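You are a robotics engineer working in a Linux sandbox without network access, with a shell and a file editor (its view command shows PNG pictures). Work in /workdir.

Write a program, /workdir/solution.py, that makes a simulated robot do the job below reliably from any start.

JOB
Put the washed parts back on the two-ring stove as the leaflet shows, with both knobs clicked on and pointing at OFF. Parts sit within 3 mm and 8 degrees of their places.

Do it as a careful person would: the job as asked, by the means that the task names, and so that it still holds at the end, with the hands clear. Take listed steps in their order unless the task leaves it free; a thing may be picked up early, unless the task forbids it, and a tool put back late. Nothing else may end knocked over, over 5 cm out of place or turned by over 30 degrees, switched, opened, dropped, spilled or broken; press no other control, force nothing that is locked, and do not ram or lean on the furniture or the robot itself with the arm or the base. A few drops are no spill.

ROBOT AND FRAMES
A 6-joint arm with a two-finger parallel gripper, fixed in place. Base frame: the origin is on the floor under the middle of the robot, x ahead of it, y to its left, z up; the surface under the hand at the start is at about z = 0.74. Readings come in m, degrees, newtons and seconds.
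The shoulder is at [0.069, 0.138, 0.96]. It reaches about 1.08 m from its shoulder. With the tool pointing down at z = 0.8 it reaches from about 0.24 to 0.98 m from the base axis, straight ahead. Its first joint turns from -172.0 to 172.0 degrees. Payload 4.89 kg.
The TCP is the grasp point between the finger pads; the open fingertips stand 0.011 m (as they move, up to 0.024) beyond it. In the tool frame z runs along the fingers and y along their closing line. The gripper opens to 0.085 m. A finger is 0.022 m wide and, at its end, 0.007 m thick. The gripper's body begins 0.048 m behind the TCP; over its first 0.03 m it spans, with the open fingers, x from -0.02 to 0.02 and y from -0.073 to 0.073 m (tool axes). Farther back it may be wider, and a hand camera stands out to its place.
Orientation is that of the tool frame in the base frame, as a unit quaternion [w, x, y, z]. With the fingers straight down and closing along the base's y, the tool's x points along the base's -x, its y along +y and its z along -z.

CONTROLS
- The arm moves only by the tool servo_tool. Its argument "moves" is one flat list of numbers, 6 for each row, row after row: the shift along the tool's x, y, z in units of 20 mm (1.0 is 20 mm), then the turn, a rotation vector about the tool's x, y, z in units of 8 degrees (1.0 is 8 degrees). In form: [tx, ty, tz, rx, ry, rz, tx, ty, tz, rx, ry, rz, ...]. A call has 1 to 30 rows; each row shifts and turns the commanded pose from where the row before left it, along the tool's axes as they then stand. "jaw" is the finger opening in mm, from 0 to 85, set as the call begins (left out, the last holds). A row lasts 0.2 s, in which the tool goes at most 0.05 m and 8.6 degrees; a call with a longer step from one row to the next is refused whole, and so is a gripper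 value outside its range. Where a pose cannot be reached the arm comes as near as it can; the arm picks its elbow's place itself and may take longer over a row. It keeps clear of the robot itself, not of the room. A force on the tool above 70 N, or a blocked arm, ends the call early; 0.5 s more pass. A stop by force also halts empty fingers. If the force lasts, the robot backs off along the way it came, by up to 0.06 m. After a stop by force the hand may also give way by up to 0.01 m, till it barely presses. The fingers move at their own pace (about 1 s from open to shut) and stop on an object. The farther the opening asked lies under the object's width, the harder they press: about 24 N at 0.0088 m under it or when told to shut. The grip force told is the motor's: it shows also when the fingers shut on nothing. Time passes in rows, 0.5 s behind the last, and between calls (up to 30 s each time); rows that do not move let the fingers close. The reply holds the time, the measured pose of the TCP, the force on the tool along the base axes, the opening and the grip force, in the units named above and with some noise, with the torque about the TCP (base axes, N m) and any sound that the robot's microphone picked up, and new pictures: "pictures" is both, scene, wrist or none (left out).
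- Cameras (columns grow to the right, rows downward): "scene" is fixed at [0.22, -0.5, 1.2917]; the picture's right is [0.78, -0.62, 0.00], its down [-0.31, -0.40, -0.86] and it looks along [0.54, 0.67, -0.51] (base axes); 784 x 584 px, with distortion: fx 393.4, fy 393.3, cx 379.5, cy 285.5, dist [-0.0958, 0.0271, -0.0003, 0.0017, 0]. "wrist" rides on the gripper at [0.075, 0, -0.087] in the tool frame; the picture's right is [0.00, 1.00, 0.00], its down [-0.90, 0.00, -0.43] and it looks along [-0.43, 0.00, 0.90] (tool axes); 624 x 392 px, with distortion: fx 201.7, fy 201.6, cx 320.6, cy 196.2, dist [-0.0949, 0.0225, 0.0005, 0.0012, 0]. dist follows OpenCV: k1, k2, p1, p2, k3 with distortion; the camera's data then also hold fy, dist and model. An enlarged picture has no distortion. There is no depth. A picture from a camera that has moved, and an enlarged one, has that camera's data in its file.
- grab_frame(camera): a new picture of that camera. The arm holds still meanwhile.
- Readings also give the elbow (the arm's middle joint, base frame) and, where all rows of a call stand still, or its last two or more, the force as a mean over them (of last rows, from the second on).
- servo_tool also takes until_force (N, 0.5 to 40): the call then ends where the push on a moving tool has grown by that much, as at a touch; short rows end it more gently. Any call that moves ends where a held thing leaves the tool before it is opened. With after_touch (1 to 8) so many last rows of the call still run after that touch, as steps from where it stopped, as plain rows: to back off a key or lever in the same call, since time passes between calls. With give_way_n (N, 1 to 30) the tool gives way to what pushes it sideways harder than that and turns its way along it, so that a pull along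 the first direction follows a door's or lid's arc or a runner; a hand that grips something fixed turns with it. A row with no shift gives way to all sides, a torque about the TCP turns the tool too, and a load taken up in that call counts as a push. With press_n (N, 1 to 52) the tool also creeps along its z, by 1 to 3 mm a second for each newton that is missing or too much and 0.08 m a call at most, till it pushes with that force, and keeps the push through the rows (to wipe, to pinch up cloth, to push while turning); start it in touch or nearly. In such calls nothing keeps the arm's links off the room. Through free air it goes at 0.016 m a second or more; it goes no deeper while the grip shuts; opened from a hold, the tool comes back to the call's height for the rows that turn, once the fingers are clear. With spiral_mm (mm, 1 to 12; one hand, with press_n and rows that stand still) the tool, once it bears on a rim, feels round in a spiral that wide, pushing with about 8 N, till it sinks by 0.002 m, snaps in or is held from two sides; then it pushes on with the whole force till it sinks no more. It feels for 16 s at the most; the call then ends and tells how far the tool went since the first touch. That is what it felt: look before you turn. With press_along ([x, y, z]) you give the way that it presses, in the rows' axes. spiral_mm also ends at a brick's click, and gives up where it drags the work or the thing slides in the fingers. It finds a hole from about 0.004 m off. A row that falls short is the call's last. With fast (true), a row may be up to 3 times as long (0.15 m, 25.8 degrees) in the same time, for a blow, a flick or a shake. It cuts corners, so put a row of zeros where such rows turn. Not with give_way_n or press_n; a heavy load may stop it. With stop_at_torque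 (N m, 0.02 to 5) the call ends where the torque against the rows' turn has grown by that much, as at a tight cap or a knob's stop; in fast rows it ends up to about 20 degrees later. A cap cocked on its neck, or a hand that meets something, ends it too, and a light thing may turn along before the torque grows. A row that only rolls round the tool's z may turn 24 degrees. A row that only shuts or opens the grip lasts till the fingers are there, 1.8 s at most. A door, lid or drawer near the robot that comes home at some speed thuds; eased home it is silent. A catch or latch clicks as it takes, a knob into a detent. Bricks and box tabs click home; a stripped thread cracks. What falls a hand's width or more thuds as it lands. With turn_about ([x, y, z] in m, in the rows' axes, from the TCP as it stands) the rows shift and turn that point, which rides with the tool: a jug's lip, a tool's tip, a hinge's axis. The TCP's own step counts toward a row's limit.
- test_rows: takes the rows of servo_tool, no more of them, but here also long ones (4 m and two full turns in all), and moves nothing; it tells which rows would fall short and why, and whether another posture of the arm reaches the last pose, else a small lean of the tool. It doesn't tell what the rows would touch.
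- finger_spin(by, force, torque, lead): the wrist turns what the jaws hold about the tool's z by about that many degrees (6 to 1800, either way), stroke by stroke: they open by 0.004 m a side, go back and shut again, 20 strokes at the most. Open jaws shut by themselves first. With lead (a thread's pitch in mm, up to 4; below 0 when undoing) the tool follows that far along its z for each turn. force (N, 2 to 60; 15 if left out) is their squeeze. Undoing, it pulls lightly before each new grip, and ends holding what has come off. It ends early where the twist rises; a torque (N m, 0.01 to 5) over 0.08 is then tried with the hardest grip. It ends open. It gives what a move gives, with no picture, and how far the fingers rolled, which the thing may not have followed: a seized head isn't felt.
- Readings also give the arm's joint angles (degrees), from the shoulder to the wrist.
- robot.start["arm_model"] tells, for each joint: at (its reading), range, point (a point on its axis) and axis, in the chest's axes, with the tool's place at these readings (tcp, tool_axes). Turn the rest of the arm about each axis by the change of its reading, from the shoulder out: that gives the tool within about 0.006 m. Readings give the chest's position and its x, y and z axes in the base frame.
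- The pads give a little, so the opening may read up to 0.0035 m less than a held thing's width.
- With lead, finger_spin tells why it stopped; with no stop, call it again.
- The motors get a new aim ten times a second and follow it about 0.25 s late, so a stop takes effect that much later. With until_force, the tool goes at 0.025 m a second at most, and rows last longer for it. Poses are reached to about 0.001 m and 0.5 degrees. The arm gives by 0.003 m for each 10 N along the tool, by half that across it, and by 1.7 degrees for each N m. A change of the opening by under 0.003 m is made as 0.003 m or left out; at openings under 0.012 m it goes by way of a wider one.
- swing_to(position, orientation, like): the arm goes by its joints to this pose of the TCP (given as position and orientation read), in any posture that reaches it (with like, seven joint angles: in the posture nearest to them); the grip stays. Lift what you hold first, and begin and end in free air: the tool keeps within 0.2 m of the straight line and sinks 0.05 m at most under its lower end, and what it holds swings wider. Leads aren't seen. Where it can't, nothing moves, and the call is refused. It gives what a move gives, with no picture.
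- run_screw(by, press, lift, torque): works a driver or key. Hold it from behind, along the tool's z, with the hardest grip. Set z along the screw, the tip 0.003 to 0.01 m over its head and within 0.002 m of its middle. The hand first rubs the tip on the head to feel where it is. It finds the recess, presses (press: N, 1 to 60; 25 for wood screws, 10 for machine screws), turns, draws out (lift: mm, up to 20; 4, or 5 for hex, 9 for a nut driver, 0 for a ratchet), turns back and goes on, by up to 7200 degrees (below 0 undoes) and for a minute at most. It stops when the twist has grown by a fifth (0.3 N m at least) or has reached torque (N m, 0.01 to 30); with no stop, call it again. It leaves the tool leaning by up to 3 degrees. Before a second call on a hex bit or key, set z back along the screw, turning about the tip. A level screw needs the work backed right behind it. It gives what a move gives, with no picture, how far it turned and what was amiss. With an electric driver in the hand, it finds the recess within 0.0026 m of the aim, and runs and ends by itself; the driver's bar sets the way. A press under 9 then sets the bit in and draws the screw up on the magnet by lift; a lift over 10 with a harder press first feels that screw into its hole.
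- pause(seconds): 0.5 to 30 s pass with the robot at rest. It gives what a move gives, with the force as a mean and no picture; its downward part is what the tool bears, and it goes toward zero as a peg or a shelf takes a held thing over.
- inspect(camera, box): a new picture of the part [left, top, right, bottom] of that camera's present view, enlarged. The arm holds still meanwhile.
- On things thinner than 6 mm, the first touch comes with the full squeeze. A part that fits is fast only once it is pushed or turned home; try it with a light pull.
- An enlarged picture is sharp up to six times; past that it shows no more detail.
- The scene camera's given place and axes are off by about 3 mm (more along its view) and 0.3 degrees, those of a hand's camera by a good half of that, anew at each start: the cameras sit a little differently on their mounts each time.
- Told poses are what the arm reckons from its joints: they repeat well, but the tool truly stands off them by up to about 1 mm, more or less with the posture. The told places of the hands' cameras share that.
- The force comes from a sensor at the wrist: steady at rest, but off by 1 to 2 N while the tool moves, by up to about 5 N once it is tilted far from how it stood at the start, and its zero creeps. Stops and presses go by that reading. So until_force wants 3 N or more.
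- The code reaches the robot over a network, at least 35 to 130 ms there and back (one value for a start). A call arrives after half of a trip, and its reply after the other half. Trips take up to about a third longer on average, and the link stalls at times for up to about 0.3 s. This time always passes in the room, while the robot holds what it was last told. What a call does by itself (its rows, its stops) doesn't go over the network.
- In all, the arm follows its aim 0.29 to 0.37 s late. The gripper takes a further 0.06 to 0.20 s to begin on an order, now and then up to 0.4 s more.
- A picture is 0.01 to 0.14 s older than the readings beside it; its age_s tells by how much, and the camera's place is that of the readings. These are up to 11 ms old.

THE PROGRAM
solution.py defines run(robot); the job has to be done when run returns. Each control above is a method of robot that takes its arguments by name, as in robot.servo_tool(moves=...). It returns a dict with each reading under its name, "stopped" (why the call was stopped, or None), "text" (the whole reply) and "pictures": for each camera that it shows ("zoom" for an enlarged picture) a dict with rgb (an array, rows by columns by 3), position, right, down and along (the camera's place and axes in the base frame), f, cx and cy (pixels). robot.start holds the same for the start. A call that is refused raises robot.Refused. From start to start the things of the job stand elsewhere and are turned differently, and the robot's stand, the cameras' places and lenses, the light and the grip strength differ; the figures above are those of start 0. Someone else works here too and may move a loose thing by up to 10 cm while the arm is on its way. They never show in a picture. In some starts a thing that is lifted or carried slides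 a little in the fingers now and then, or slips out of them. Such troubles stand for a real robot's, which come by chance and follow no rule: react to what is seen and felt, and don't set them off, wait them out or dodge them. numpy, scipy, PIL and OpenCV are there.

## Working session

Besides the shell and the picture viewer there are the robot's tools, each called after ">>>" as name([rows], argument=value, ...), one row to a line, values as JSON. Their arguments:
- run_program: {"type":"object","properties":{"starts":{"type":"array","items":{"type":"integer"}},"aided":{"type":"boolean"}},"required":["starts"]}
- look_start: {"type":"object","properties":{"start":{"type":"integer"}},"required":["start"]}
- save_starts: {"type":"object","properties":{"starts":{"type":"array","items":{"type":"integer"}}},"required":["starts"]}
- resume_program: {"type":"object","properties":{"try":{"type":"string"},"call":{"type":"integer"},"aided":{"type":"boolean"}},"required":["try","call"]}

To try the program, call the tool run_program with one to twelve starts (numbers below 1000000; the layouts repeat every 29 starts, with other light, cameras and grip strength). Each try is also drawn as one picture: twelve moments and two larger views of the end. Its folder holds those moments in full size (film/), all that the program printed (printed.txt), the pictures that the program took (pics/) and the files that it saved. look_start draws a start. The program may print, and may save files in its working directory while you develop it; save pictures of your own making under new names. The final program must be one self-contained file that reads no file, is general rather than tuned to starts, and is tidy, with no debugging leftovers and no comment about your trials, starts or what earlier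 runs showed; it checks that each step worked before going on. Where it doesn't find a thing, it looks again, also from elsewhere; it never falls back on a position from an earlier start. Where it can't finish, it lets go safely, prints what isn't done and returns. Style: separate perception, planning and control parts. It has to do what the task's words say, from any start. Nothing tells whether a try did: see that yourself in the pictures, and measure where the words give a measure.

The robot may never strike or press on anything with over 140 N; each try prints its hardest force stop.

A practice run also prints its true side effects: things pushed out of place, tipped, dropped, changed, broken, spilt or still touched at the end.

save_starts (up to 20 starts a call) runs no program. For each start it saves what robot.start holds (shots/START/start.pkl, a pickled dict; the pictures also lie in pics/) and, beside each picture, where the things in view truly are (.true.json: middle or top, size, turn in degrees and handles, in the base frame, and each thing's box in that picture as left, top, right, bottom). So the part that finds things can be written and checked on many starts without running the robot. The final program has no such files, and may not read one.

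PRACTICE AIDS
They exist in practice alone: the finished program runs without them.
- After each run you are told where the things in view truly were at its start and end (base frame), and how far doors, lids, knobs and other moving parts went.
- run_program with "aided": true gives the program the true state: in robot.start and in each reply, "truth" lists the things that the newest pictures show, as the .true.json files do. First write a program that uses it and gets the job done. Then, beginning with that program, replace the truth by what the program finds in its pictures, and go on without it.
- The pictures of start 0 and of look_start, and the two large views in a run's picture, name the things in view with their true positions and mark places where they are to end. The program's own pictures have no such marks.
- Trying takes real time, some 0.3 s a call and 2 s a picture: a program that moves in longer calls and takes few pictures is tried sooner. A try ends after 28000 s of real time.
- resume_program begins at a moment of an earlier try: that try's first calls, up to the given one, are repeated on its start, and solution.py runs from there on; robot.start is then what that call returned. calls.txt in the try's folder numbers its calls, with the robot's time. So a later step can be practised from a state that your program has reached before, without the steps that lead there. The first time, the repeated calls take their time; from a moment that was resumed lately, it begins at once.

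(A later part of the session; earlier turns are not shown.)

```bash
cd /workdir && cat dev/p3_scene.py
```

```text
class Relief:
    """The height of everything known, on a grid of 1 mm in the stove's frame."""
    LOW, HIGH = np.array([-0.45, -0.75]), np.array([0.5, 0.75])

    def __init__(self, frame, floor):
        self.frame, self.floor = frame, floor
        self.heights = np.full(np.round((self.HIGH - self.LOW) / MM).astype(int), floor, np.float32)

    def _cells(self, points):
        cells = np.round((self.frame.local(points)[..., :2] - self.LOW) / MM).astype(int)
        return tuple(np.moveaxis(np.clip(cells, 0, np.array(self.heights.shape) - 1), -1, 0))

    def _with_heights(self, heights):
        relief = copy.copy(self)
        relief.heights = heights
        return relief

    def with_things(self, things):
        marks = np.full_like(self.heights, self.floor)
        for shape, pose in things:
            points = pose.apply(shape.skin)
            np.maximum.at(marks, self._cells(points), points[:, 2])
        marks = cv2.morphologyEx(marks, cv2.MORPH_CLOSE, np.ones((5, 5), np.uint8))
        return self._with_heights(np.maximum(self.heights, marks))

    def with_wall(self, xs, ys, top):
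        heights = self.heights.copy()
        low, high = np.round((np.column_stack([xs, ys]) - self.LOW) / MM).astype(int).clip(0)
        heights[low[0]:high[0], low[1]:high[1]] = top
        return self._with_heights(heights)

    def grown(self, margin):
        """The relief with everything wider by this many mm."""
        brush = cv2.getStructuringElement(cv2.MORPH_ELLIPSE, (2 * margin + 1, 2 * margin + 1))
        return self._with_heights(cv2.dilate(self.heights, brush))

    def under(self, points):
        return self.heights[self._cells(points)]

    def clearance(self, points):
        """How far these points can sink before one of them touches."""
        return float((points[:, 2] - self.under(points)).min())


@dataclass(eq=False)
class Part:
    kind: Kind
    pose: Pose
    views: list                 # the latest pictures that show it in this pose
    seat: Seat = None

    @property
    def thing(self):
        return self.kind.shape, self.pose

    @property
    def middle(self):
        return self.pose.apply(self.kind.shape.middle)


class Evidence:
    """How well some views bear out that a part of a kind lies in a pose."""

    def __init__(self, kind, pose, views):
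        seen = [SeenEdges(kind.shape, pose, view) for view in views]
        self.found = np.mean([edges.found() for edges in seen])
        self.expected = np.mean([edges.lengths.sum() for edges in seen])
        self.finish = np.mean([finish_share(kind, pose, view) for view in views])
        self.share = self.found / max(self.expected, 0.03)
        self.merit = (self.found - 0.6 * (self.expected - self.found)) * self.finish
        self.convincing = self.share > 0.5 and self.finish > 0.55


def finish_share(kind, pose, view):
    """The share of the part's outline in the picture that has the colour of its finish."""
    skin = pose.apply(kind.shape.skin)
    pixels = np.round(view.project(skin[view.shows(skin)])).astype(int)
    if len(pixels) < 20:
        return 0.0
    (left, top), (right, bottom) = pixels.min(axis=0), pixels.max(axis=0) + 1
    mask = np.zeros((bottom - top + 40, right - left + 40), np.uint8)
    mask[pixels[:, 1] - top + 20, pixels[:, 0] - left + 20] = 1
    gap = 2 * min(int(2.2 * MM / view.pixel_size(pose.p)), 12) + 3
    mask = cv2.erode(cv2.dilate(mask, np.ones((gap, gap), np.uint8)), np.ones((gap + 2, gap + 2), np.uint8))
    colours = view.rgb[top:bottom, left:right][mask[20:-20, 20:-20] > 0].astype(float)
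    if len(colours) < 20:
        return 0.0
    red, green, blue = colours.T
    bright = colours.max(axis=1)
    grey = np.ptp(colours, axis=1) < 0.25 * bright + 10
    fits = {"brass": (red - blue > 0.45 * red) & (red > 0.9 * green), "steel": grey,
            "black": (grey & (bright < 175)) | (bright < 75)}
    return float(fits[kind.finish].mean())


def with_mark_ahead(kind, pose, views):
    """A knob's pose, turned round if its white mark shows at the other end."""
    if kind is not KNOB:
        return pose
    mark = np.array([(x, 0, 23) for x in range(6, 13)]) * MM
    other = pose @ at(0, 0, 0, 180)
    contrast = [view.colours(other.apply(mark)).mean() - view.colours(pose.apply(mark)).mean() for view in views]
    return other if np.mean(contrast) > 20 else pose


def fit_part(kind, pose, views):
    """Aligns a part that lies about here. One view says little about height, so that is held."""
    height = 1.0 if len(views) == 1 else 5.0
    pose = align(kind.shape, pose, views, (2.5, 1.5, 1.0, 0.6), leeway((8, 8, height), (6, 6, 15)))
    return with_mark_ahead(kind, pose, views)


def fit_resting(kind, pose, views, ground):
    """Aligns a part once more, level if it nearly is, and resting on the ground if it nearly does."""
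    shape, middle = kind.shape, pose.apply(kind.shape.middle)
    tilt = 6.0
    if pose.tilt < 5 and shape.radius * np.radians(pose.tilt) < 3 * MM:
        R, tilt = rot_between(pose.axis, UP) @ pose.R, 0.05
        pose = Pose(R, middle - R @ shape.middle)
    gap = ground.clearance(pose.apply(shape.skin))
    height = 3.0
    if abs(gap) < 5 * MM:
        sight = middle - views[0].camera.p
        pose, height = pose.shifted(-gap * sight / sight[2]), 0.15
    return align(shape, pose, views, (1.0, 0.6), leeway((3, 3, height), (tilt, tilt, 10)))


def fit_held(kind, held, tool, view):
    """The part's pose in the tool frame. It may have slid or pivoted between the pads since it lay at `held`."""
    trials = []
    for sag, pivot in itertools.product((0, 5 * MM, 10 * MM), (0, -12, 12)):
        guess = (tool @ Pose(rot_y(pivot), np.zeros(3)) @ held).raised(-sag)
        pose = align(kind.shape, guess, [view], (3, 2, 1.2, 0.7), leeway((4, 0.7, 3), (2, 8, 2), tool.R))
        trials.append((Evidence(kind, pose, [view]).merit, pose))
    pose = max(trials, key=lambda trial: trial[0])[1]
    expected = tool @ held
    if np.linalg.norm((pose.p - expected.p)) < 2.5 * MM and angle_between(pose.axis, expected.axis) < 4:
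        pose = align(kind.shape, pose, [view], (0.7, 0.4), leeway((1.0, 0.4, 0.3), (0.7, 1.0, 0.7), tool.R), expected)
    pose = with_mark_ahead(kind, pose, [view])
    return tool.inverse() @ pose, Evidence(kind, pose, [view])


def misfit(kind, pose, target):
    """How far a part is from a target pose: (mm, degrees)."""
    off = target.inverse() @ pose
    turn = abs(wrap(heading(off.R[:, 0]), kind.period)) if kind.period else 0.0
    return np.linalg.norm(off.apply(kind.shape.middle) - kind.shape.middle) / MM, max(off.tilt, turn)


@functools.lru_cache(maxsize=None)
def attitudes(kind, thorough):
    """Rotations in which to look for a part, so close together that its rim moves by under 1 cm between them."""
    step = np.degrees(9 * MM / kind.shape.radius)
    tilts = kind.usual_tilts
    if thorough:
        tilts = [*np.arange(0, 36, step), 180] if kind.shape.radius > 0.05 else np.linspace(0, 180, int(180 / step) + 1)
    spins = np.linspace(0, kind.period, int(kind.period / step) + 1, endpoint=False)
    return [rot_z(azimuth) @ rot_y(tilt) @ rot_z(spin - azimuth) for tilt in tilts for spin in spins for azimuth in
            np.linspace(0, 360, int(360 * np.sin(np.radians(tilt)) / step) + 1, endpoint=False)]


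class Finder:
    """Tries parts in many attitudes at the round places of one view."""
    BINS = 8

    def __init__(self, view, ground):
        self.view, self.ground = view, ground
        self.pixel = view.pixel_size(view.on_level(view.size / 2, ground.floor + 0.02)[0])
        w, c, s = np.moveaxis(view.edges, -1, 0)
        width = max(1.3 * MM / self.pixel, 1.0)
        layers = []
        for doubled in np.arange(self.BINS) * 2 * np.pi / self.BINS:
            layer = w * (np.maximum(c * np.cos(doubled) + s * np.sin(doubled), 0) / (w + 1e-6)) ** 4
            layers.append(np.minimum(cv2.GaussianBlur(layer, (0, 0), width) * width * 3, 1))
        self.layers = np.array(layers)

    def resting(self, shape, R, pixel):
        """The pose in which the shape rests on the ground with its middle at this pixel."""
        skin, z = (shape.skin[::7] - shape.middle) @ R.T, self.ground.floor + 0.09
        for _ in range(2):
            middle = self.view.on_level(pixel, z)[0]
            z -= self.ground.clearance(skin + middle)
        return Pose(R, self.view.on_level(pixel, z)[0] - R @ shape.middle)

    def best_shift(self, shape, R, pixel):
        """How well the shape fits in this attitude near the pixel, and at which pixel best."""
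        pose = self.resting(shape, R, pixel)
        index = np.arange(0, len(shape.points), 3)
        index = index[~shape.hides(shape.points[index], pose.local(self.view.camera.p))]
        uv, normal, _, _ = self.view.across(pose.apply(shape.points[index]), shape.tangents[index] @ R.T)
        bins = np.round(np.arctan2(normal[:, 1], normal[:, 0]) / np.pi * self.BINS).astype(int) % self.BINS
        steps = np.arange(-7, 8) * max(1.5 * MM, shape.radius / 25) / self.pixel
        u, v = (np.clip(np.round(uv[:, i, None] + steps).astype(int), 0, self.view.size[i] - 1) for i in (0, 1))
        support = self.layers[bins[:, None, None], v[:, None, :], u[:, :, None]]
        scores = np.tensordot(shape.lengths[index], support - 0.3, 1)
        i, j = np.unravel_index(scores.argmax(), scores.shape)
        return scores[i, j], pixel + [steps[i], steps[j]]

    def guesses(self, place, kind, thorough):
        """The likeliest poses for a part of this kind at a round place."""
        pixel = self.view.project(place)
        tried = [(*self.best_shift(kind.shape, R, pixel), R) for R in attitudes(kind, thorough)]
        best = sorted(tried, key=lambda trial: -trial[0])[:6 if thorough else 3]
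        if not any(trial is tried[0] for trial in best):
            best.append(tried[0])
        return [self.resting(kind.shape, R, pixel) for score, pixel, R in best if score > 0]


class Scene:
    """What is known of the stove, its board and the parts."""

    def __init__(self, stove):
        self.stove, self.board, self.parts = stove, stove @ BOARD_UNDER_STOVE, []
        self.furniture = [(STOVE, self.stove), (BOARD, self.board)]
        self.fixed = Relief(stove, self.board.p[2] - BOARD_THICKNESS).with_things(self.furniture)
        self.last_seen = {}

    def loose(self, kind):
        return [part for part in self.parts if part.kind is kind and not part.seat]

    def filled(self, seat):
        return any(part.seat is seat for part in self.parts)

    def missing(self):
        return [kind for kind in KINDS if sum(part.kind is kind for part in self.parts) < kind.count]

    def forget(self, part):
        self.parts.remove(part)
        self.last_seen[part.kind] = part.middle

    def relief(self, without=()):
        return self.fixed.with_things(part.thing for part in self.parts if part not in without)

    def among_others(self, view, part=None):
        return view.behind([(STOVE, self.stove)] + [other.thing for other in self.parts if other is not part])

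    def stove_in(self, view):
        """The stove's pose as this view has it, which takes out the arm's small errors; None if it isn't there."""
        built = Assembly([(STOVE, at(0, 0, 0))] + [(part.kind.shape, self.stove.inverse() @ part.pose)
                                                   for part in self.parts if part.seat])
        pose = align(built, self.stove, [view], (2, 1.2, 0.7, 0.5), leeway(0.7, (0.02, 0.02, 0.1)))
        seen = SeenEdges(built, pose, view)
        return pose if seen.found() > 0.35 * max(seen.lengths.sum(), 0.1) else None

    def seen_on_seat(self, seat, expected, view):
        """(the part, its misfit) where the view shows a part of the seat's kind about where expected, else None."""
        stove = self.stove_in(view.behind([(seat.kind.shape, expected)])) or self.stove
        target, sight = stove @ self.stove.inverse() @ expected, self.among_others(view)
        pose = align(seat.kind.shape, target, [sight], (2.5, 1.5, 1.0, 0.6), leeway((3, 3, 0.4), (2, 2, 6)))
        pose = with_mark_ahead(seat.kind, pose, [sight])
        if not Evidence(seat.kind, pose, [sight]).convincing:
            return None
        return Part(seat.kind, pose, [sight]), misfit(seat.kind, pose, target)

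    def review(self, view):
        """Refits the loose parts that the view shows well, and forgets those that are no longer there."""
        for part in [part for part in self.parts if not part.seat]:
            sight = self.among_others(view, part)
            outline = part.pose.apply(part.kind.shape.points)
            if not view.frames(outline).any() or sight.shows(outline).mean() < 0.7:
                continue
            pose = fit_part(part.kind, part.pose, [sight])
            if not Evidence(part.kind, pose, [sight]).convincing:
                self.forget(part)
                continue
            views = [sight] + part.views[:2]
            joint = fit_part(part.kind, pose, views)
            if Evidence(part.kind, joint, [sight]).share > 0.85 * Evidence(part.kind, pose, [sight]).share and \
                    Evidence(part.kind, joint, views).convincing:
                pose, part.views = joint, views
            else:
                part.views = [sight]
            part.pose = fit_resting(part.kind, pose, part.views, self.relief(without=[part]))

    def discover(self, views, thorough=False):
        """Adds the missing parts that these views show."""
        known = self.furniture + [part.thing for part in self.parts]
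        views = [self.among_others(view).unexplained(known) for view in views]
        ground, missing = self.relief(), self.missing()
        guesses = [(seat.kind, self.stove @ seat.pose) for seat in SEATS if thorough and seat.kind in missing]
        for wide in (False, True):
            kinds = [kind for kind in missing if (kind is SUPPORT) == wide]
            for place, finder in self._round_places(views, ground, wide) if kinds else ():
                guesses += [(kind, pose) for kind in kinds for pose in finder.guesses(place, kind, thorough)]
        candidates = [self._weigh(kind, pose, views) for kind, pose in guesses]
        self.debug = candidates
        for _, evidence, part in sorted(filter(None, candidates), key=lambda candidate: -candidate[0]):
            if evidence.convincing and part.kind in self.missing() and not self._crowded(part):
                part.pose = fit_resting(part.kind, part.pose, part.views, ground)
                self.parts.append(part)

    @staticmethod
    def _round_places(views, ground, wide):
        """Each round place once, with the finder of the view that has it nearest to its middle."""
        radii, blur, most = ((66, 69, 72, 75), 5, 3) if wide else (range(12, 32, 2), 3, 12)
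        places = []
        for view in views:
            finder = Finder(view, ground)
            for place in round_places(view, ground.floor + 0.02, radii, blur, most):
                places.append((np.abs(view.project(place) / view.size - 0.5).max(), place, finder))
        kept = []
        for _, place, finder in sorted(places, key=lambda entry: entry[0]):
            if all(np.linalg.norm(place - other) > 0.012 for other, _ in kept):
                kept.append((place, finder))
        return kept

    @staticmethod
    def _weigh(kind, pose, views):
        """(rank, evidence, part) for a guess. A tilted ring can look like a level one; the level one is likelier."""
        shares = [view.shows(pose.apply(kind.shape.points[::5])).mean() for view in views]
        if max(shares) < 0.5:
            return None
        views = [view for view, share in zip(views, shares) if share >= min(0.9, max(shares))]
        pose = fit_part(kind, pose, views)
        evidence = Evidence(kind, pose, views)
        return evidence.merit * (1.1 if pose.tilt < 6 else 1.0), evidence, Part(kind, pose, views)

    def _crowded(self, part):
        """Whether this part would take up room that a known one has."""
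        for other in self.parts:
            radii = part.kind.shape.radius, other.kind.shape.radius
            room = 0.7 * sum(radii) if max(radii) < 0.05 or min(radii) > 0.05 else 0.012
            if not other.seat and np.linalg.norm(part.middle - other.middle) < room:
                return True
        return False
```

```bash
cd /workdir && cat dev/p4_kin.py dev/p5_plan.py
```

```text
HOUSING = np.vstack([circle(58 * np.sin(a), -58 * np.cos(a), count=int(22 * np.sin(a)) + 1)[0]
                     for a in np.radians([0, 20, 40, 65, 90])])


class Kinematics:
    """The arm's joints, in the elbow-up posture that it starts in."""

    def __init__(self, start):
        model = start["arm_model"]
        chest = Pose(np.array(start["chest axes"], float).T, np.array(start["chest position"], float))
        used = [0, 1, 3, 4, 5, 6]
        points = chest.apply(np.array(model["point"])[used])
        side = chest.R @ np.array(model["axis"][1])
        along_tool = chest.R @ np.array(model["axis"][6])
        flat = points - np.outer((points - points[0]) @ side, side)
        self.base = points[0]
        self.upper = np.linalg.norm(flat[2] - flat[1])
        self.fore = np.linalg.norm(flat[3] - flat[2])
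        self.offset = (points[4] - points[0]) @ side
        self.link = abs((points[5] - points[4]) @ (chest.R @ np.array(model["axis"][5])))
        self.hand = (chest.apply(model["tcp"]) - points[4]) @ along_tool
        self.roll_limit = min(abs(a) for a in model["range"][6])

    def solve(self, pose):
        """(base turn, stretch, elevation, wrist pitch, wrist swing, roll) for a tool pose."""
        z = pose.axis
        wrist = pose.p - self.hand * z - self.base
        turn = np.arctan2(wrist[1], wrist[0]) - np.arcsin(min(1.0, self.offset / np.hypot(*wrist[:2])))
        out = np.array([np.cos(turn), np.sin(turn), 0.0])
        side = np.cross(UP, out)
        link = unit(np.cross(z, side))
        end = wrist - self.link * link
        reach, height = end @ out, end[2]
        roll = np.arctan2(np.cross(-link, pose.R[:, 0]) @ z, -link @ pose.R[:, 0])
        return np.array([turn, np.hypot(reach, height), np.arctan2(height, reach),
                         np.arctan2(link[2], link @ out), np.arcsin(np.clip(z @ side, -1, 1)), roll])

    def pose(self, state):
        """The inverse of solve."""
        turn, stretch, elevation, pitch, swing, roll = state
        R = rot([0, 0, turn]) @ rot([0, -pitch, 0])
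        arm = np.array([stretch * np.cos(elevation), self.offset, stretch * np.sin(elevation)])
        wrist = self.base + rot([0, 0, turn]) @ arm + self.link * R[:, 0]
        R = R @ rot([swing, 0, 0]) @ TOOL_DOWN @ rot([0, 0, roll])
        return Pose(R, wrist + self.hand * R[:, 2])

    def spare(self, pose):
        """How much reach is left at this pose, in m; negative where the arm can't or shouldn't go."""
        _, stretch, _, _, swing, roll = self.solve(pose)
        if abs(np.degrees(roll)) > self.roll_limit - 6 or abs(np.degrees(swing)) > 68 or stretch < 0.22:
            return -1.0
        return self.upper + self.fore - 0.004 - stretch

    def within_reach(self, pose):
        """The pose, drawn in towards the robot as far as need be."""
        inward = unit((self.base - pose.p) * [1, 1, 0])
        for _ in range(3):
            pose = pose.shifted(inward * max(0.0, self.solve(pose)[1] - self.upper - self.fore + 0.004))
        return pose

    def bulk(self, pose):
        """Points on the undersides of the wrist's housings and of the forearm."""
        turn, stretch, elevation, pitch, _, _ = self.solve(pose)
        R = rot([0, 0, turn])
        bend = np.arccos(np.clip((self.upper ** 2 + stretch ** 2 - self.fore ** 2) / (2 * self.upper * stretch), -1, 1))
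        elbow = self.base + self.upper * R @ [np.cos(elevation + bend), 0, np.sin(elevation + bend)]
        end = self.base + stretch * R @ [np.cos(elevation), 0, np.sin(elevation)]
        wrist = pose.p - self.hand * pose.axis
        centres = np.vstack([np.linspace(wrist, end + self.offset * R[:, 1], 3), [end + self.offset / 2 * R[:, 1]],
                             np.linspace(end, elbow, 7)[:5]])
        return (centres[:, None] + HOUSING).reshape(-1, 3)

    def path(self, start, goal):
        """A function of 0..1 that leads from one pose to another within the joints' limits."""
        a, b = self.solve(start), self.solve(goal)

        def between(t):
            pose = self.pose(a + (b - a) * t)
            pose.p[2] = start.p[2] + (goal.p[2] - start.p[2]) * t
            return self.within_reach(pose)
        return between



def straight(start, goal):
    turn = rotation_vector(start.R.T @ goal.R)
    return lambda t: Pose(start.R @ rot(turn * t), start.p + (goal.p - start.p) * t)


@functools.lru_cache(maxsize=None)
def hand_points(opening):
    """The hand's skin in the tool frame: the fingers, and the rest."""
    skin = fingers_shape(opening).skin
    return skin[skin[:, 2] > -20 * MM], np.vstack([skin[skin[:, 2] <= -20 * MM][::3], HAND_BODY.skin])


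@dataclass(frozen=True)
class Hold:
    """One way to have a part between the pads."""
    grip: Grip
    spin: float                 # of the closing line, about the part's axis
    lean: float                 # of the tool, about the closing line
    depth: float                # how far the fingertips reach past the middle of the grip, in mm
    aside: float                # how far the middle of the grip is from that of the pads, in mm
    gap: int                    # between each open finger and the part, in mm

    @property
    def opening(self):
        return self.grip.width + 2 * self.gap

    def tool(self):
        """The tool's pose in the part's frame."""
        R = rot_y(self.lean) @ TOOL_DOWN
        contact = np.array([self.grip.off_centre, 0, (self.grip.low + self.grip.high) / 2])
        tcp = contact - R @ [self.aside, 0, finger_reach(self.grip.width) - self.depth]
        return at(0, 0, 0, self.spin) @ Pose(R, tcp * MM)

    @property
    def touch(self):
        """How long the line is along which each pad touches the part, in mm."""
        along = np.linspace(-0.5, 0.5, 21) * (self.grip.high - self.grip.low)
        sin, cos = np.sin(np.radians(self.lean)), np.cos(np.radians(self.lean))
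        on_pad = (np.abs(self.aside + along * sin) < 10) & (-along * cos < self.depth)
        return on_pad.mean() * (self.grip.high - self.grip.low)

    def fouls(self, shape):
        """Whether the hand would meet the part anywhere but at the grip."""
        x, y, z = self.tool.local(shape.skin).T / MM
        x, y, tip = np.abs(x), np.abs(y), finger_reach(self.grip.width)
        pads = (y < self.opening / 2 + 10) & (z < tip + 1.9)
        knuckles = (y < self.opening / 2 + 17) & (z < tip - 4)
        return bool((((x < 13) & (y > self.grip.width / 2 + 0.7) & (pads | knuckles)) | ((x < 24) & (z < -25))).any())


@functools.lru_cache(maxsize=None)
def holds_of(kind):
    """(cost, hold) for all sound holds of a kind, with the closing line along the part's y."""
    holds = []
    for rank, grip in enumerate(kind.grips):
        half = (grip.high - grip.low) / 2
        for lean, depth, aside, gap in itertools.product(range(-140, 141, 5), np.arange(half + 5, -1, -1.0),
                                                         (0, 4, -4, 7, -7), (9, 5)):
            hold = Hold(grip, 0, lean, depth, aside, gap)
            if hold.touch >= 4.4 and not hold.fouls(kind.shape):
                shallow = 0.25 * (half + 5 - depth) + 1.5 * max(0.0, 4 - depth)
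                holds.append((30 * rank + shallow + (abs(lean) / 12) ** 2 + aside ** 2 / 6 + 4 * (gap < 9), hold))
    return holds


@dataclass
class Pick:
    hold: Hold
    tool: Pose

    @property
    def way_out(self):
        """As near to straight up as the part between the fingers allows."""
        return unit(UP - self.tool.R[:, 1] * self.tool.R[2, 1])


class Room:
    """Tells where the hand fits, with a wide and a narrow margin to all but the given parts."""
    MARGINS = {9: 5, 5: 2}

    def __init__(self, scene, kinematics, without=()):
        self.kinematics = kinematics
        relief = scene.relief(without)
        for xs, ys, height in (LEAFLET_ZONE, COUNTER_ZONE):
            relief = relief.with_wall(xs, ys, scene.stove.p[2] + height)
        self.reliefs = {gap: relief.grown(margin) for gap, margin in self.MARGINS.items()}
        self.relief = self.reliefs[max(self.MARGINS)]

    def headroom(self, tool, opening, gap=9):
        """How far the hand could sink from this pose, less its margins."""
        fingers, body = hand_points(opening)
        room = self.reliefs[gap].clearance(tool.apply(fingers)) - 1.9 * MM
        if room < 0:
            return room
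        return min(room, self.relief.clearance(np.vstack([tool.apply(body), self.kinematics.bulk(tool)])) - 6 * MM)

    def admits(self, tool, hold):
        """Whether the hand can come down to this pose, and open and shut there."""
        return (self.kinematics.spare(tool) >= 0 and self.kinematics.spare(tool.raised(0.03)) >= 0
                and self.headroom(tool, hold.opening, hold.gap) >= 0 and self.headroom(tool, hold.grip.width, 5) >= 0)


class Planner:
    """Chooses holds and ways that the arm can reach without touching anything."""
    STEEPEST = 56               # the tool's lean from straight down

    def __init__(self, scene, kinematics):
        self.scene, self.kinematics = scene, kinematics

    def route(self, start, goal, opening, load=None):
        """Paths that lead up, across and down. The load is a shape and its pose in the hand."""
        if np.linalg.norm((goal.p - start.p)[:2]) < 0.01 and start.turn_to(goal) < 6:
            return [straight(start, goal)]
        relief = Room(self.scene, self.kinematics).relief
        points = np.vstack(hand_points(opening) + ((load[1].apply(load[0].skin),) if load else ()))
        level = -np.inf
        for tool in map(self.kinematics.path(start, goal), np.linspace(0, 1, 40)):
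            swept = tool.apply(points)
            over_loose_parts = swept[:, 2].min() - self.scene.board.p[2] - 0.045
            room = min(relief.clearance(swept), relief.clearance(self.kinematics.bulk(tool)), over_loose_parts)
            level = max(level, tool.p[2] - room + 0.02)
        first, last = (self.kinematics.within_reach(pose.raised(max(0.0, level - pose.p[2]))) for pose in (start, goal))
        return [straight(start, first), self.kinematics.path(first, last), straight(last, goal)]

    def backed_off(self, tool, opening):
        """A free pose from which the camera sees what lies between the fingers at the given one."""
        pose = tool.shifted(-0.07 * tool.axis)
        room = Room(self.scene, self.kinematics)
        while room.headroom(pose, opening) < 0.01:
            pose = pose.raised(0.005)
        return self.kinematics.within_reach(pose)

    def pick_for_seat(self, part, seat, tool_now):
        """The best way to take a part so that it can go straight on its seat, or None."""
        there, seatings, known = self._room_at(seat, [part]), self._seatings(seat), {}

        def can_seat(hold):
            key = hold if part.kind.period else replace(hold, spin=0)
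            if key not in known:
                known[key] = abs(hold.lean) <= 50 and any(there.admits(pose @ hold.tool, hold) for pose in seatings)
            return known[key]
        return next(self._picks(part, tool_now, can_seat), None)

    def pick_for_turning(self, part, tool_now):
        """The way to take a part in which it can be put down most upright on a free spot, or None."""
        room = Room(self.scene, self.kinematics, [part])
        spots, picks = self._free_spots(part.kind, room), list(self._picks(part, tool_now, lambda hold: True))
        for tilt, pick in itertools.product(range(0, 91, 10), picks):
            if abs(pick.hold.lean) <= self.STEEPEST + tilt and \
                    self._rest(part.kind, pick.hold, pick.hold.tool.inverse(), [tilt], spots, room):
                return pick
        return None

    def placing(self, hold, held, seat, tool_now):
        """(the part's pose on the seat, the hold with the gap to let go by) as the part lies in the hand, or None."""
        room, roll_now = self._room_at(seat, []), self.kinematics.solve(tool_now)[5]

        def effort(pose):
            roll = self.kinematics.solve(pose @ held.inverse())[5]
            return abs(roll - roll_now) + 0.3 * abs(roll)

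        for gap, leniency in ((9, 0.0), (5, 0.0), (9, 1.5 * MM), (5, 1.5 * MM)):
            for pose in sorted(self._seatings(seat), key=effort):
                if room.admits((pose @ held.inverse()).raised(leniency), replace(hold, gap=gap)):
                    return pose, replace(hold, gap=gap)
        return None

    def setting_down(self, kind, hold, held):
        """The most upright pose in which the part in the hand can be put on a free spot, or None."""
        room = Room(self.scene, self.kinematics)
        return self._rest(kind, hold, held, range(0, 181, 10), self._free_spots(kind, room), room)

    def _picks(self, part, tool_now, suits):
        """Picks whose hold suits, the best first, and one at most for each attitude of the tool."""
        room, roll_now = Room(self.scene, self.kinematics, [part]), self.kinematics.solve(tool_now)[5]
        downhill, options = heading(part.pose.R.T @ UP), []
        for (grip, _), group in itertools.groupby(holds_of(part.kind), lambda entry: (entry[1].grip, entry[1].lean)):
            group = list(group)
            spins = downhill + np.arange(0, 360, 10) if grip.round else np.arange(0, 360, min(part.kind.period, 180))
            for spin in spins:
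                hold = replace(group[-1][1], spin=spin, aside=0)
                tool = part.pose @ hold.tool
                steep, slope = 180 - tool.tilt, abs(90 - angle_between(tool.R[:, 1], UP))
                if steep <= self.STEEPEST and slope <= 30 and self.kinematics.spare(tool) > -0.01 and \
                        room.headroom(tool.raised(0.008), hold.opening, hold.gap) >= 0:
                    roll = self.kinematics.solve(tool)[5]
                    cost = (steep / 16) ** 2 + (slope / 6) ** 2 + 0.4 * abs(roll - roll_now) + 0.2 * abs(roll)
                    options += [(cost + own, spin, hold) for own, hold in group]
        served = set()
        for _, spin, hold in sorted(options, key=lambda option: option[0]):
            if (hold.grip, hold.lean, spin) not in served:
                hold = replace(hold, spin=spin)
                pick = Pick(hold, part.pose @ hold.tool)
                if room.admits(pick.tool, hold) and room.admits(pick.tool.shifted(0.02 * pick.way_out), hold) \
                        and suits(hold):
                    served.add((hold.grip, hold.lean, spin))
                    yield pick

    def _seatings(self, seat):
        """The poses that all count as this seat."""
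        return [self.scene.stove @ seat.pose @ at(0, 0, 0, yaw) for yaw in np.arange(0, 360, seat.kind.period or 15)]

    def _room_at(self, seat, without):
        """Parts of the same stack that are narrower than the grip can't meet the pads."""
        inside = [part for part in self.scene.parts if part.seat and np.allclose(part.seat.pose.p[:2], seat.pose.p[:2])
                  and 2 * part.kind.shape.radius / MM < seat.kind.grips[0].width - 1.5]
        return Room(self.scene, self.kinematics, without + inside)

    def _free_spots(self, kind, room):
        """Places on the board that are easy to reach and have the most bare wood around them."""
        level, cell = self.scene.board.p[2], 5 * MM
        around = ndimage.distance_transform_edt(np.abs(room.relief.heights[::5, ::5] - level) < MM) * cell
        spots = []
        for i in np.argwhere((around == ndimage.maximum_filter(around, 9)) & (around > 0.85 * kind.shape.bound)):
            spot = self.scene.stove.apply([*(Relief.LOW + i * cell), level - self.scene.stove.p[2]])
            spots.append((min(around[tuple(i)], 0.075) - 0.3 * max(0.0, np.linalg.norm(spot[:2]) - 0.8), spot))
        return [spot for _, spot in sorted(spots, key=lambda entry: -entry[0])[:4]]

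    def _rest(self, kind, hold, held, tilts, spots, room):
        """A pose on one of the spots for the part in the hand, tilted about the closing line as little as can be."""
        level = rot_z(90 - heading(held.R[1]))
        for tilt, spot in itertools.product(tilts, spots):
            turns = [rot_z(yaw) @ rot_y(side * tilt) @ level for yaw in range(0, 360, 30) for side in (1, -1)]
            turns = [R for R in turns if (R @ held.R[2])[2] < -np.cos(np.radians(self.STEEPEST))]
            if kind is KNOB:
                turns.sort(key=lambda R: -R[:, 0] @ self.scene.stove.R[:, 0])
            for R in turns:
                lowest = ((kind.shape.skin - kind.shape.middle) @ R[2]).min()
                pose = Pose(R, spot - UP * lowest - R @ kind.shape.middle)
                if room.admits(pose @ held.inverse(), hold):
                    return pose
        return None


def lookout(kinematics, mount, target, distance, yaw=0.0, slant=20.0):
    """A tool pose whose camera sees the target from this distance, clear of the fingers."""
    bearing = heading(target - kinematics.base)
    for outward in range(0, 60, 5):
        sight = rot_z(bearing) @ rot_y(-outward) @ rot_z(yaw - bearing) @ rot_y(-slant)
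        R = sight @ rot_y(14) @ TOOL_DOWN
        pose = Pose(R, target + distance * sight[:, 2] - R @ mount.p)
        if kinematics.spare(pose) > 0.02:
            break
    return pose
```

```bash
cd /workdir && cat dev/p6_arm.py dev/p7_job.py
```

```text
class Setback(Exception):
    """A step didn't work; the job goes on after a fresh look."""


class Arm:
    """Moves the tool and the fingers, and reads what they feel."""
    STILL = [0.0] * 6

    def __init__(self, robot):
        self.robot, self.reading = robot, robot.start
        self.aim, self.clicked = self.pose, False

    @property
    def pose(self):
        w, x, y, z = self.reading["orientation"]
        return Pose(Rotation.from_quat([x, y, z, w]).as_matrix(), np.array(self.reading["position"], float))

    @property
    def opening(self):
        return int(np.clip(round(self.reading["width"] / MM), 0, 85))

    @property
    def upward_force(self):
        return self.reading["force"][2]

    def holds(self, grip):
        return -3.7 < self.reading["width"] / MM - grip.width < 2.5

    def follow(self, paths):
        """Goes along free paths, one after the other."""
        for path in paths:
            goal = path(1.0)
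            if np.linalg.norm(goal.p - self.aim.p) > 0.2 * MM or self.aim.turn_to(goal) > 0.1:
                if not self._run(self._rows(path, 0.045, eased=True), goal):
                    raise Setback(f"a move was stopped ({self.reading['stopped']})")
                if np.linalg.norm(self.pose.p - goal.p) > 0.015:
                    self.rest()
                    raise Setback("the arm fell short of its aim")

    def feel_towards(self, goal, force, step):
        """Goes straight to the goal or till it meets this force; tells whether it got there."""
        return self._run(self._rows(straight(self.aim, goal), step, eased=False), goal, until_force=force)

    def press_down(self, force, spiral=None):
        """Pushes straight down, feeling round for the hole if asked to, and then takes the load off again."""
        unloaded = self.upward_force
        options = {"spiral_mm": spiral} if spiral else {}
        self._run([self.STILL] * 8, None, press_n=force, press_along=list(map(float, -self.pose.R[2])), **options)
        lowest = self.pose
        for _ in range(4):
            load = self.upward_force - unloaded
            if load < 2.5:
                break
            self.aim = self.pose
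            self._run(self._rows(straight(self.aim, self.aim.raised(0.38 * MM * load)), 0.004, eased=False), None)
        return lowest

    def set_opening(self, opening):
        self._run([self.STILL], self.aim, jaw=float(min(opening, 85)))

    def rest(self):
        """Lets the arm come to a stand, and takes its pose as the point to go on from."""
        self._run([self.STILL], None)

    def _rows(self, path, step, eased):
        """Rows for servo_tool that follow a path from the present aim."""
        ts = np.linspace(0, 1, 21)
        poses = [path(t) for t in ts]
        effort = np.cumsum([0] + [max(np.linalg.norm(b.p - a.p) / step, a.turn_to(b) / 7.5, 1e-9)
                                  for a, b in zip(poses, poses[1:])])
        count = int(np.ceil(effort[-1])) + (2 if eased and effort[-1] > 0.2 else 0)
        pace = np.minimum(np.minimum(np.arange(1, count + 1), np.arange(count, 0, -1)), 3 if eased else 1)
        poses = [self.aim] + [path(t) for t in np.interp(np.cumsum(pace) / pace.sum() * effort[-1], effort, ts)]
        return [[*a.local(b.p) / 0.02, *np.degrees(rotation_vector(a.R.T @ b.R)) / 8] for a, b in zip(poses, poses[1:])]

    def _run(self, rows, goal, **options):
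        for first in range(0, len(rows), 30):
            moves = [float(value) for row in rows[first:first + 30] for value in row]
            self.reading = self.robot.servo_tool(moves=moves, **options)
            self.clicked |= any(line.startswith("heard") and ("snap" in line or "click" in line)
                                for line in self.reading["text"].splitlines())
            if self.reading["stopped"]:
                self.aim = self.pose
                return False
        self.aim = goal or self.pose
        return True


class Eye:
    """The wrist camera."""

    def __init__(self, robot, arm):
        self.robot, self.arm = robot, arm
        self.lens = View(robot.start["pictures"]["wrist"])
        self.mount = arm.pose.inverse() @ self.lens.told
        self.correction = at(0, 0, 0)

    def whole_view(self):
        self.arm.rest()
        return self._view(self.robot.grab_frame(camera="wrist")["pictures"]["wrist"])

    def view_of(self, point, field):
        """An enlarged view that is `field` metres high at the point."""
        self.arm.rest()
        self.lens.camera = self.arm.pose @ self.mount
        height = np.clip(field / self.lens.pixel_size(point), 68, self.lens.size[1])
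        half = self.lens.size / self.lens.size[1] * height / 2
        middle = np.clip(self.lens.project(point), half, self.lens.size - half)
        box = [int(round(edge)) for edge in (*(middle - half), *(middle + half))]
        return self._view(self.robot.inspect(camera="wrist", box=box)["pictures"]["zoom"])

    def _view(self, picture):
        view = View(picture, self.correction)
        view.in_the_way = [(fingers_shape(self.arm.opening), self.arm.pose)]
        return view


class GiveUp(Exception):
    """The job can't be finished."""


@dataclass
class Load:
    """The part in the hand."""
    kind: Kind
    hold: Hold
    held: Pose                  # its pose in the tool frame


class Job:
    """Finds the stove and its parts, and seats them one by one."""
    TRIES_PER_SEAT = 8
    WELL_SEATED = (2.0, 4.0)    # mm, degrees
    STOVE_LOOKOUTS = ((0.72, 0.15), (0.7, -0.2), (0.6, 0.4), (0.45, 0.1), (0.9, 0.0))
    SURVEY_TILES = ((0.03, 0.37), (-0.15, 0.37), (-0.16, 0.0), (-0.15, -0.37), (0.03, -0.37))

    def __init__(self, robot):
        self.arm, self.kinematics = Arm(robot), Kinematics(robot.start)
        self.eye, self.home = Eye(robot, self.arm), self.arm.pose
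        self.scene = self.planner = self.load = None
        self.clicked_on = set()

    def do(self):
        self.find_stove()
        self.scene.discover([self.look_at(self.scene.stove.apply([x, y, -0.045]), 0.42, 0.3) for x, y in self.SURVEY_TILES])
        tries, trouble = collections.Counter(), None
        while True:
            seat = next((seat for seat in SEATS if not self.scene.filled(seat)), None)
            tries[seat] += 1
            if tries[seat] > self.TRIES_PER_SEAT:
                raise GiveUp("too many tries")
            try:
                if self.load:
                    self.put_aside()
                if trouble is not None:
                    self.look_around(trouble)
                    trouble = None
                if seat:
                    self.fill(seat)
                elif self.check_stove():
                    return
            except Setback as setback:
                print(f"{seat.name if seat else 'last look'}: {setback}")
                trouble = self.take_stock()

    def withdraw(self):
        """Puts down what the hand has, and takes the hand clear."""
        for _ in range(3):
            try:
                if self.load:
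                    self.put_aside()
                return self.travel(self.home)
            except (Setback, GiveUp):
                self.take_stock()

    def undone(self):
        return [seat.name for seat in SEATS if not (self.scene and self.scene.filled(seat))]

    # Looking

    def find_stove(self):
        for x, y in self.STOVE_LOOKOUTS:
            self.travel(lookout(self.kinematics, self.eye.mount, np.array([x, y, TABLE_HEIGHT + 0.06]), 0.45))
            stove = find_stove(self.eye.whole_view())
            if stove:
                views = [self.look_at(stove.p, 0.33, 0.27, heading(stove.R[:, 0]) + yaw, slant)
                         for yaw, slant in ((-70, 35), (0, 42), (70, 35))]
                stove, self.eye.correction = align_with_camera(stove, views)
                self.scene = Scene(stove)
                self.planner = Planner(self.scene, self.kinematics)
                return
        raise GiveUp("the stove wasn't found")

    def look_at(self, point, distance, field, yaw=0.0, slant=20.0):
        self.travel(lookout(self.kinematics, self.eye.mount, point, distance, yaw, slant))
        return self.eye.view_of(point, field)

    def take_in(self, view):
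        """Brings the scene up to date with a view."""
        self.scene.review(view)
        for thorough in (False, True):
            if self.scene.missing():
                self.scene.discover([view], thorough)

    def look_around(self, point, yaw=0.0):
        self.take_in(self.look_at(np.r_[point[:2], self.scene.board.p[2] + 0.02], 0.36, 0.3, yaw, 12))

    def search(self, kind):
        """Looks where a part was last seen and then over the whole table, from changing sides."""
        last = self.scene.last_seen.get(kind, self.scene.stove.p)
        table = [self.scene.stove.apply([x, y, 0]) for x in (-0.16, 0.0, 0.14) for y in (-0.45, -0.22, 0, 0.22, 0.45)]
        table.sort(key=lambda point: np.linalg.norm(point - last))
        for point, yaw in zip([last] + table[:4] + [last] + table[4:] + table[:4], itertools.cycle((0, 50, -50))):
            if kind not in self.scene.missing():
                return
            self.look_around(point, yaw)

    def check_stove(self):
        """Whether all parts that lie open to view still sit right. One that doesn't counts as loose again."""
        for side in ("left", "right"):
            stack = [part for part in self.scene.parts if part.seat and part.seat.side == side]
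            view = self.look_at(self.scene.stove.apply([-0.01, stack[0].seat.pose.p[1], 0.03]), 0.27, 0.24, slant=25)
            for part in stack:
                if part.kind in (KNOB, SUPPORT, LARGE_COVER, TRIVET):
                    self.scene.forget(part)
                    self.judge(part.seat, part.pose, view)
        return not self.undone()

    def judge(self, seat, expected, view):
        """Counts the seat as filled if the view shows its part sitting right."""
        seen = self.scene.seen_on_seat(seat, expected, view)
        self.scene.last_seen[seat.kind] = expected.p
        if seen and np.all(np.less(seen[1], self.WELL_SEATED)):
            self.scene.parts.append(Part(seat.kind, expected, [], seat))
        elif seen:
            self.scene.parts.append(seen[0])
        return self.scene.filled(seat)

    # Moving parts

    def fill(self, seat):
        if not self.scene.loose(seat.kind) or seat.kind in self.scene.missing():
            self.search(seat.kind)
        if not self.scene.loose(seat.kind):
            raise GiveUp(f"the {seat.name} wasn't found")
        target = self.scene.stove @ seat.pose
        part = min(self.scene.loose(seat.kind), key=lambda part: np.linalg.norm(part.middle - target.p))
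        if self.sits_already(part, seat):
            return
        self.take(part, seat)
        if not self.put_on(seat):
            self.put_aside()

    def sits_already(self, part, seat):
        """Takes a second look at a part that seems to be on its seat, and lets it be if it is."""
        target = self.scene.stove @ seat.pose
        if misfit(part.kind, part.pose, target)[0] > 4 or (part.kind is KNOB and seat not in self.clicked_on):
            return False
        view = self.look_at(part.middle, 0.22, 0.1 + part.kind.shape.radius, 60, 30)
        self.scene.forget(part)
        if self.judge(seat, target, view):
            return True
        self.scene.parts = [other for other in self.scene.parts if view.rgb is not (other.views or [view])[0].rgb
                            or other.seat] + [part]
        return False

    def plan_pick(self, part, seat):
        return (seat and self.planner.pick_for_seat(part, seat, self.arm.pose)) \
            or self.planner.pick_for_turning(part, self.arm.pose)

    def take(self, part, seat=None):
        """Picks up a part, once a close look has shown that it lies where it was thought to."""
        for _ in range(3):
            pick, before = self.plan_pick(part, seat), part.pose
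            if not pick:
                self.make_room(part, seat)
            if abs(self.arm.opening - pick.hold.opening) > 2:
                self.arm.set_opening(pick.hold.opening)
            self.travel(self.planner.backed_off(pick.tool, pick.hold.opening))
            self.take_in(self.eye.view_of(part.middle, 0.11 + 1.5 * part.kind.shape.radius))
            if part not in self.scene.parts:
                raise Setback("the part is no longer where it was")
            if len(part.views) > 1 and misfit(part.kind, part.pose, before)[0] < 6:
                pick = self.plan_pick(part, seat)
                if pick:
                    return self.grasp(part, pick)
        raise Setback("the part's place is unsure")

    def make_room(self, part, seat):
        """Where the hand can't get at a part, it looks again, and then moves the nearest loose one away."""
        others = [other for other in self.scene.parts if not other.seat and other is not part]
        if seat and others and len(part.views) > 1:
            self.take(min(others, key=lambda other: np.linalg.norm(other.middle - part.middle) - other.kind.shape.radius))
            self.put_aside()
        else:
            self.look_around(part.middle, 60)
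        raise Setback("the hand had no way to the part")

    def grasp(self, part, pick):
        if abs(self.arm.opening - pick.hold.opening) > 2:
            self.arm.set_opening(pick.hold.opening)
        above = pick.tool.shifted(0.035 * pick.way_out)
        self.travel(above)
        if not self.arm.feel_towards(pick.tool, 5, 0.005) and np.linalg.norm(self.arm.pose.p - pick.tool.p) > 2.5 * MM:
            self.arm.follow([straight(self.arm.aim, above)])
            raise Setback("the fingers met something on the way down")
        self.arm.set_opening(0)
        if not self.arm.holds(pick.hold.grip) or not self.arm.feel_towards(pick.tool.raised(0.015), 20, 0.005):
            self.arm.set_opening(pick.hold.opening)
            self.arm.follow([straight(self.arm.aim, above)])
            raise Setback("the part didn't come up in the fingers")
        self.scene.forget(part)
        self.load = Load(part.kind, pick.hold, pick.hold.tool.inverse())

    def put_on(self, seat):
        """Seats the part in the hand. False if it can't go there the way it is held."""
        load, tool = self.load, None
        for _ in range(5):
            placing = self.planner.placing(load.hold, load.held, seat, self.arm.pose)
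            if not placing:
                return False
            target, load.hold = placing
            self.travel((target @ load.held.inverse()).raised(load.kind.fit_depth + 0.018))
            goal = self.aim_at(target)
            if goal and self.lower_into(goal, seat):
                self.let_go()
                view = self.eye.view_of(target.apply(load.kind.shape.middle), 0.08 + 1.6 * load.kind.shape.radius)
                if not self.judge(seat, target, view):
                    raise Setback("the part doesn't sit right")
                print(f"{seat.name}: seated")
                return True
        raise Setback("the part didn't go in")

    def see_load(self):
        """Measures how the part lies in the hand; gives the view."""
        load, shape = self.load, self.load.kind.shape
        view = self.eye.view_of((self.arm.pose @ load.held).p - 0.01 * UP, 0.08 + 1.8 * shape.radius)
        if not self.arm.holds(load.hold.grip):
            raise Setback("the part has left the fingers")
        held, evidence = fit_held(load.kind, load.held, self.arm.pose, view)
        if evidence.convincing:
            load.held = held
        return view

    def aim_at(self, target):
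        """The tool's pose that puts the held part on the target, as seen from here; None if that is far off."""
        view, tool = self.see_load(), self.arm.pose
        stove = self.scene.stove_in(view.behind([(self.load.kind.shape, tool @ self.load.held)])) or self.scene.stove
        goal = stove @ self.scene.stove.inverse() @ target @ self.load.held.inverse()
        return goal if tool.turn_to(goal) < 5 and np.linalg.norm((goal.p - tool.p)[:2]) < 0.008 else None

    def lower_into(self, goal, seat):
        """Lowers the part till it is home, and tells whether it is."""
        kind, hover = seat.kind, self.arm.pose
        self.arm.follow([straight(hover, goal.raised(kind.fit_depth + 0.005))])
        if self.arm.feel_towards(goal.raised(-0.006), 4, 0.002):
            self.arm.follow([straight(self.arm.aim, hover)])
            return False
        if not self.arm.holds(self.load.hold.grip):
            raise Setback("the part has left the fingers")
        lowest, play = self.arm.pose, (3.0 if kind is KNOB else 1.8) * MM
        self.arm.clicked = False
        for spiral in (None, 3):
            if lowest.p[2] - goal.p[2] > play:
                lowest = self.arm.press_down(9, spiral)
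        if lowest.p[2] - goal.p[2] <= play and (kind is not KNOB or self.click_on(seat)):
            return True
        self.arm.follow([straight(self.arm.aim, self.arm.aim.raised(hover.p[2] - self.arm.aim.p[2]))])
        return False

    def click_on(self, seat):
        """Pushes the knob home. Where no click is heard, a light pull shows whether it is fast."""
        for force in (22, 32):
            if not self.arm.clicked:
                self.arm.press_down(force)
        if self.arm.clicked or not self.arm.feel_towards(self.arm.aim.raised(0.004), 3.5, 0.0007):
            self.clicked_on.add(seat)
        return seat in self.clicked_on

    def put_aside(self):
        """Puts the part in the hand on a free spot, as upright as can be."""
        load = self.load
        for look in (True, False):
            pose = self.planner.setting_down(load.kind, load.hold, load.held)
            if not pose:
                raise GiveUp(f"there is no room to put the {load.kind.name} down")
            self.travel((pose @ load.held.inverse()).raised(0.02))
            if look:
                self.see_load()
        self.arm.feel_towards((pose @ load.held.inverse()).raised(-0.006), 3.5, 0.002)
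        self.let_go()
        self.scene.last_seen[load.kind] = pose.p
        self.take_in(self.eye.view_of(pose.p, 0.2))

    def let_go(self):
        load, tool = self.load, self.arm.aim
        self.arm.set_opening(load.hold.opening)
        self.load = None
        self.scene.last_seen[load.kind] = tool.p
        left = Part(load.kind, tool @ load.held, [])
        self.scene.parts.append(left)
        try:
            self.travel(self.planner.backed_off(tool, load.hold.opening))
        finally:
            self.scene.forget(left)

    def take_stock(self):
        """After a setback: notes a part that has left the fingers, and gives the place to look at."""
        where = self.arm.pose.p
        self.arm.rest()
        if self.load and not self.arm.holds(self.load.hold.grip):
            self.scene.last_seen[self.load.kind], self.load = where, None
        return where

    def travel(self, goal):
        if self.planner:
            load = self.load and (self.load.kind.shape, self.load.held)
            self.arm.follow(self.planner.route(self.arm.aim, goal, self.arm.opening, load))
        else:
            self.arm.follow([self.kinematics.path(self.arm.aim, goal)])


def run(robot):
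    job = Job(robot)
    try:
        job.do()
    except (GiveUp, Setback, robot.Refused) as reason:
        print(f"Stopping: {reason}.")
    job.withdraw()
    print(f"Not done: {', '.join(job.undone())}." if job.undone() else "All parts are back on the stove.")
```

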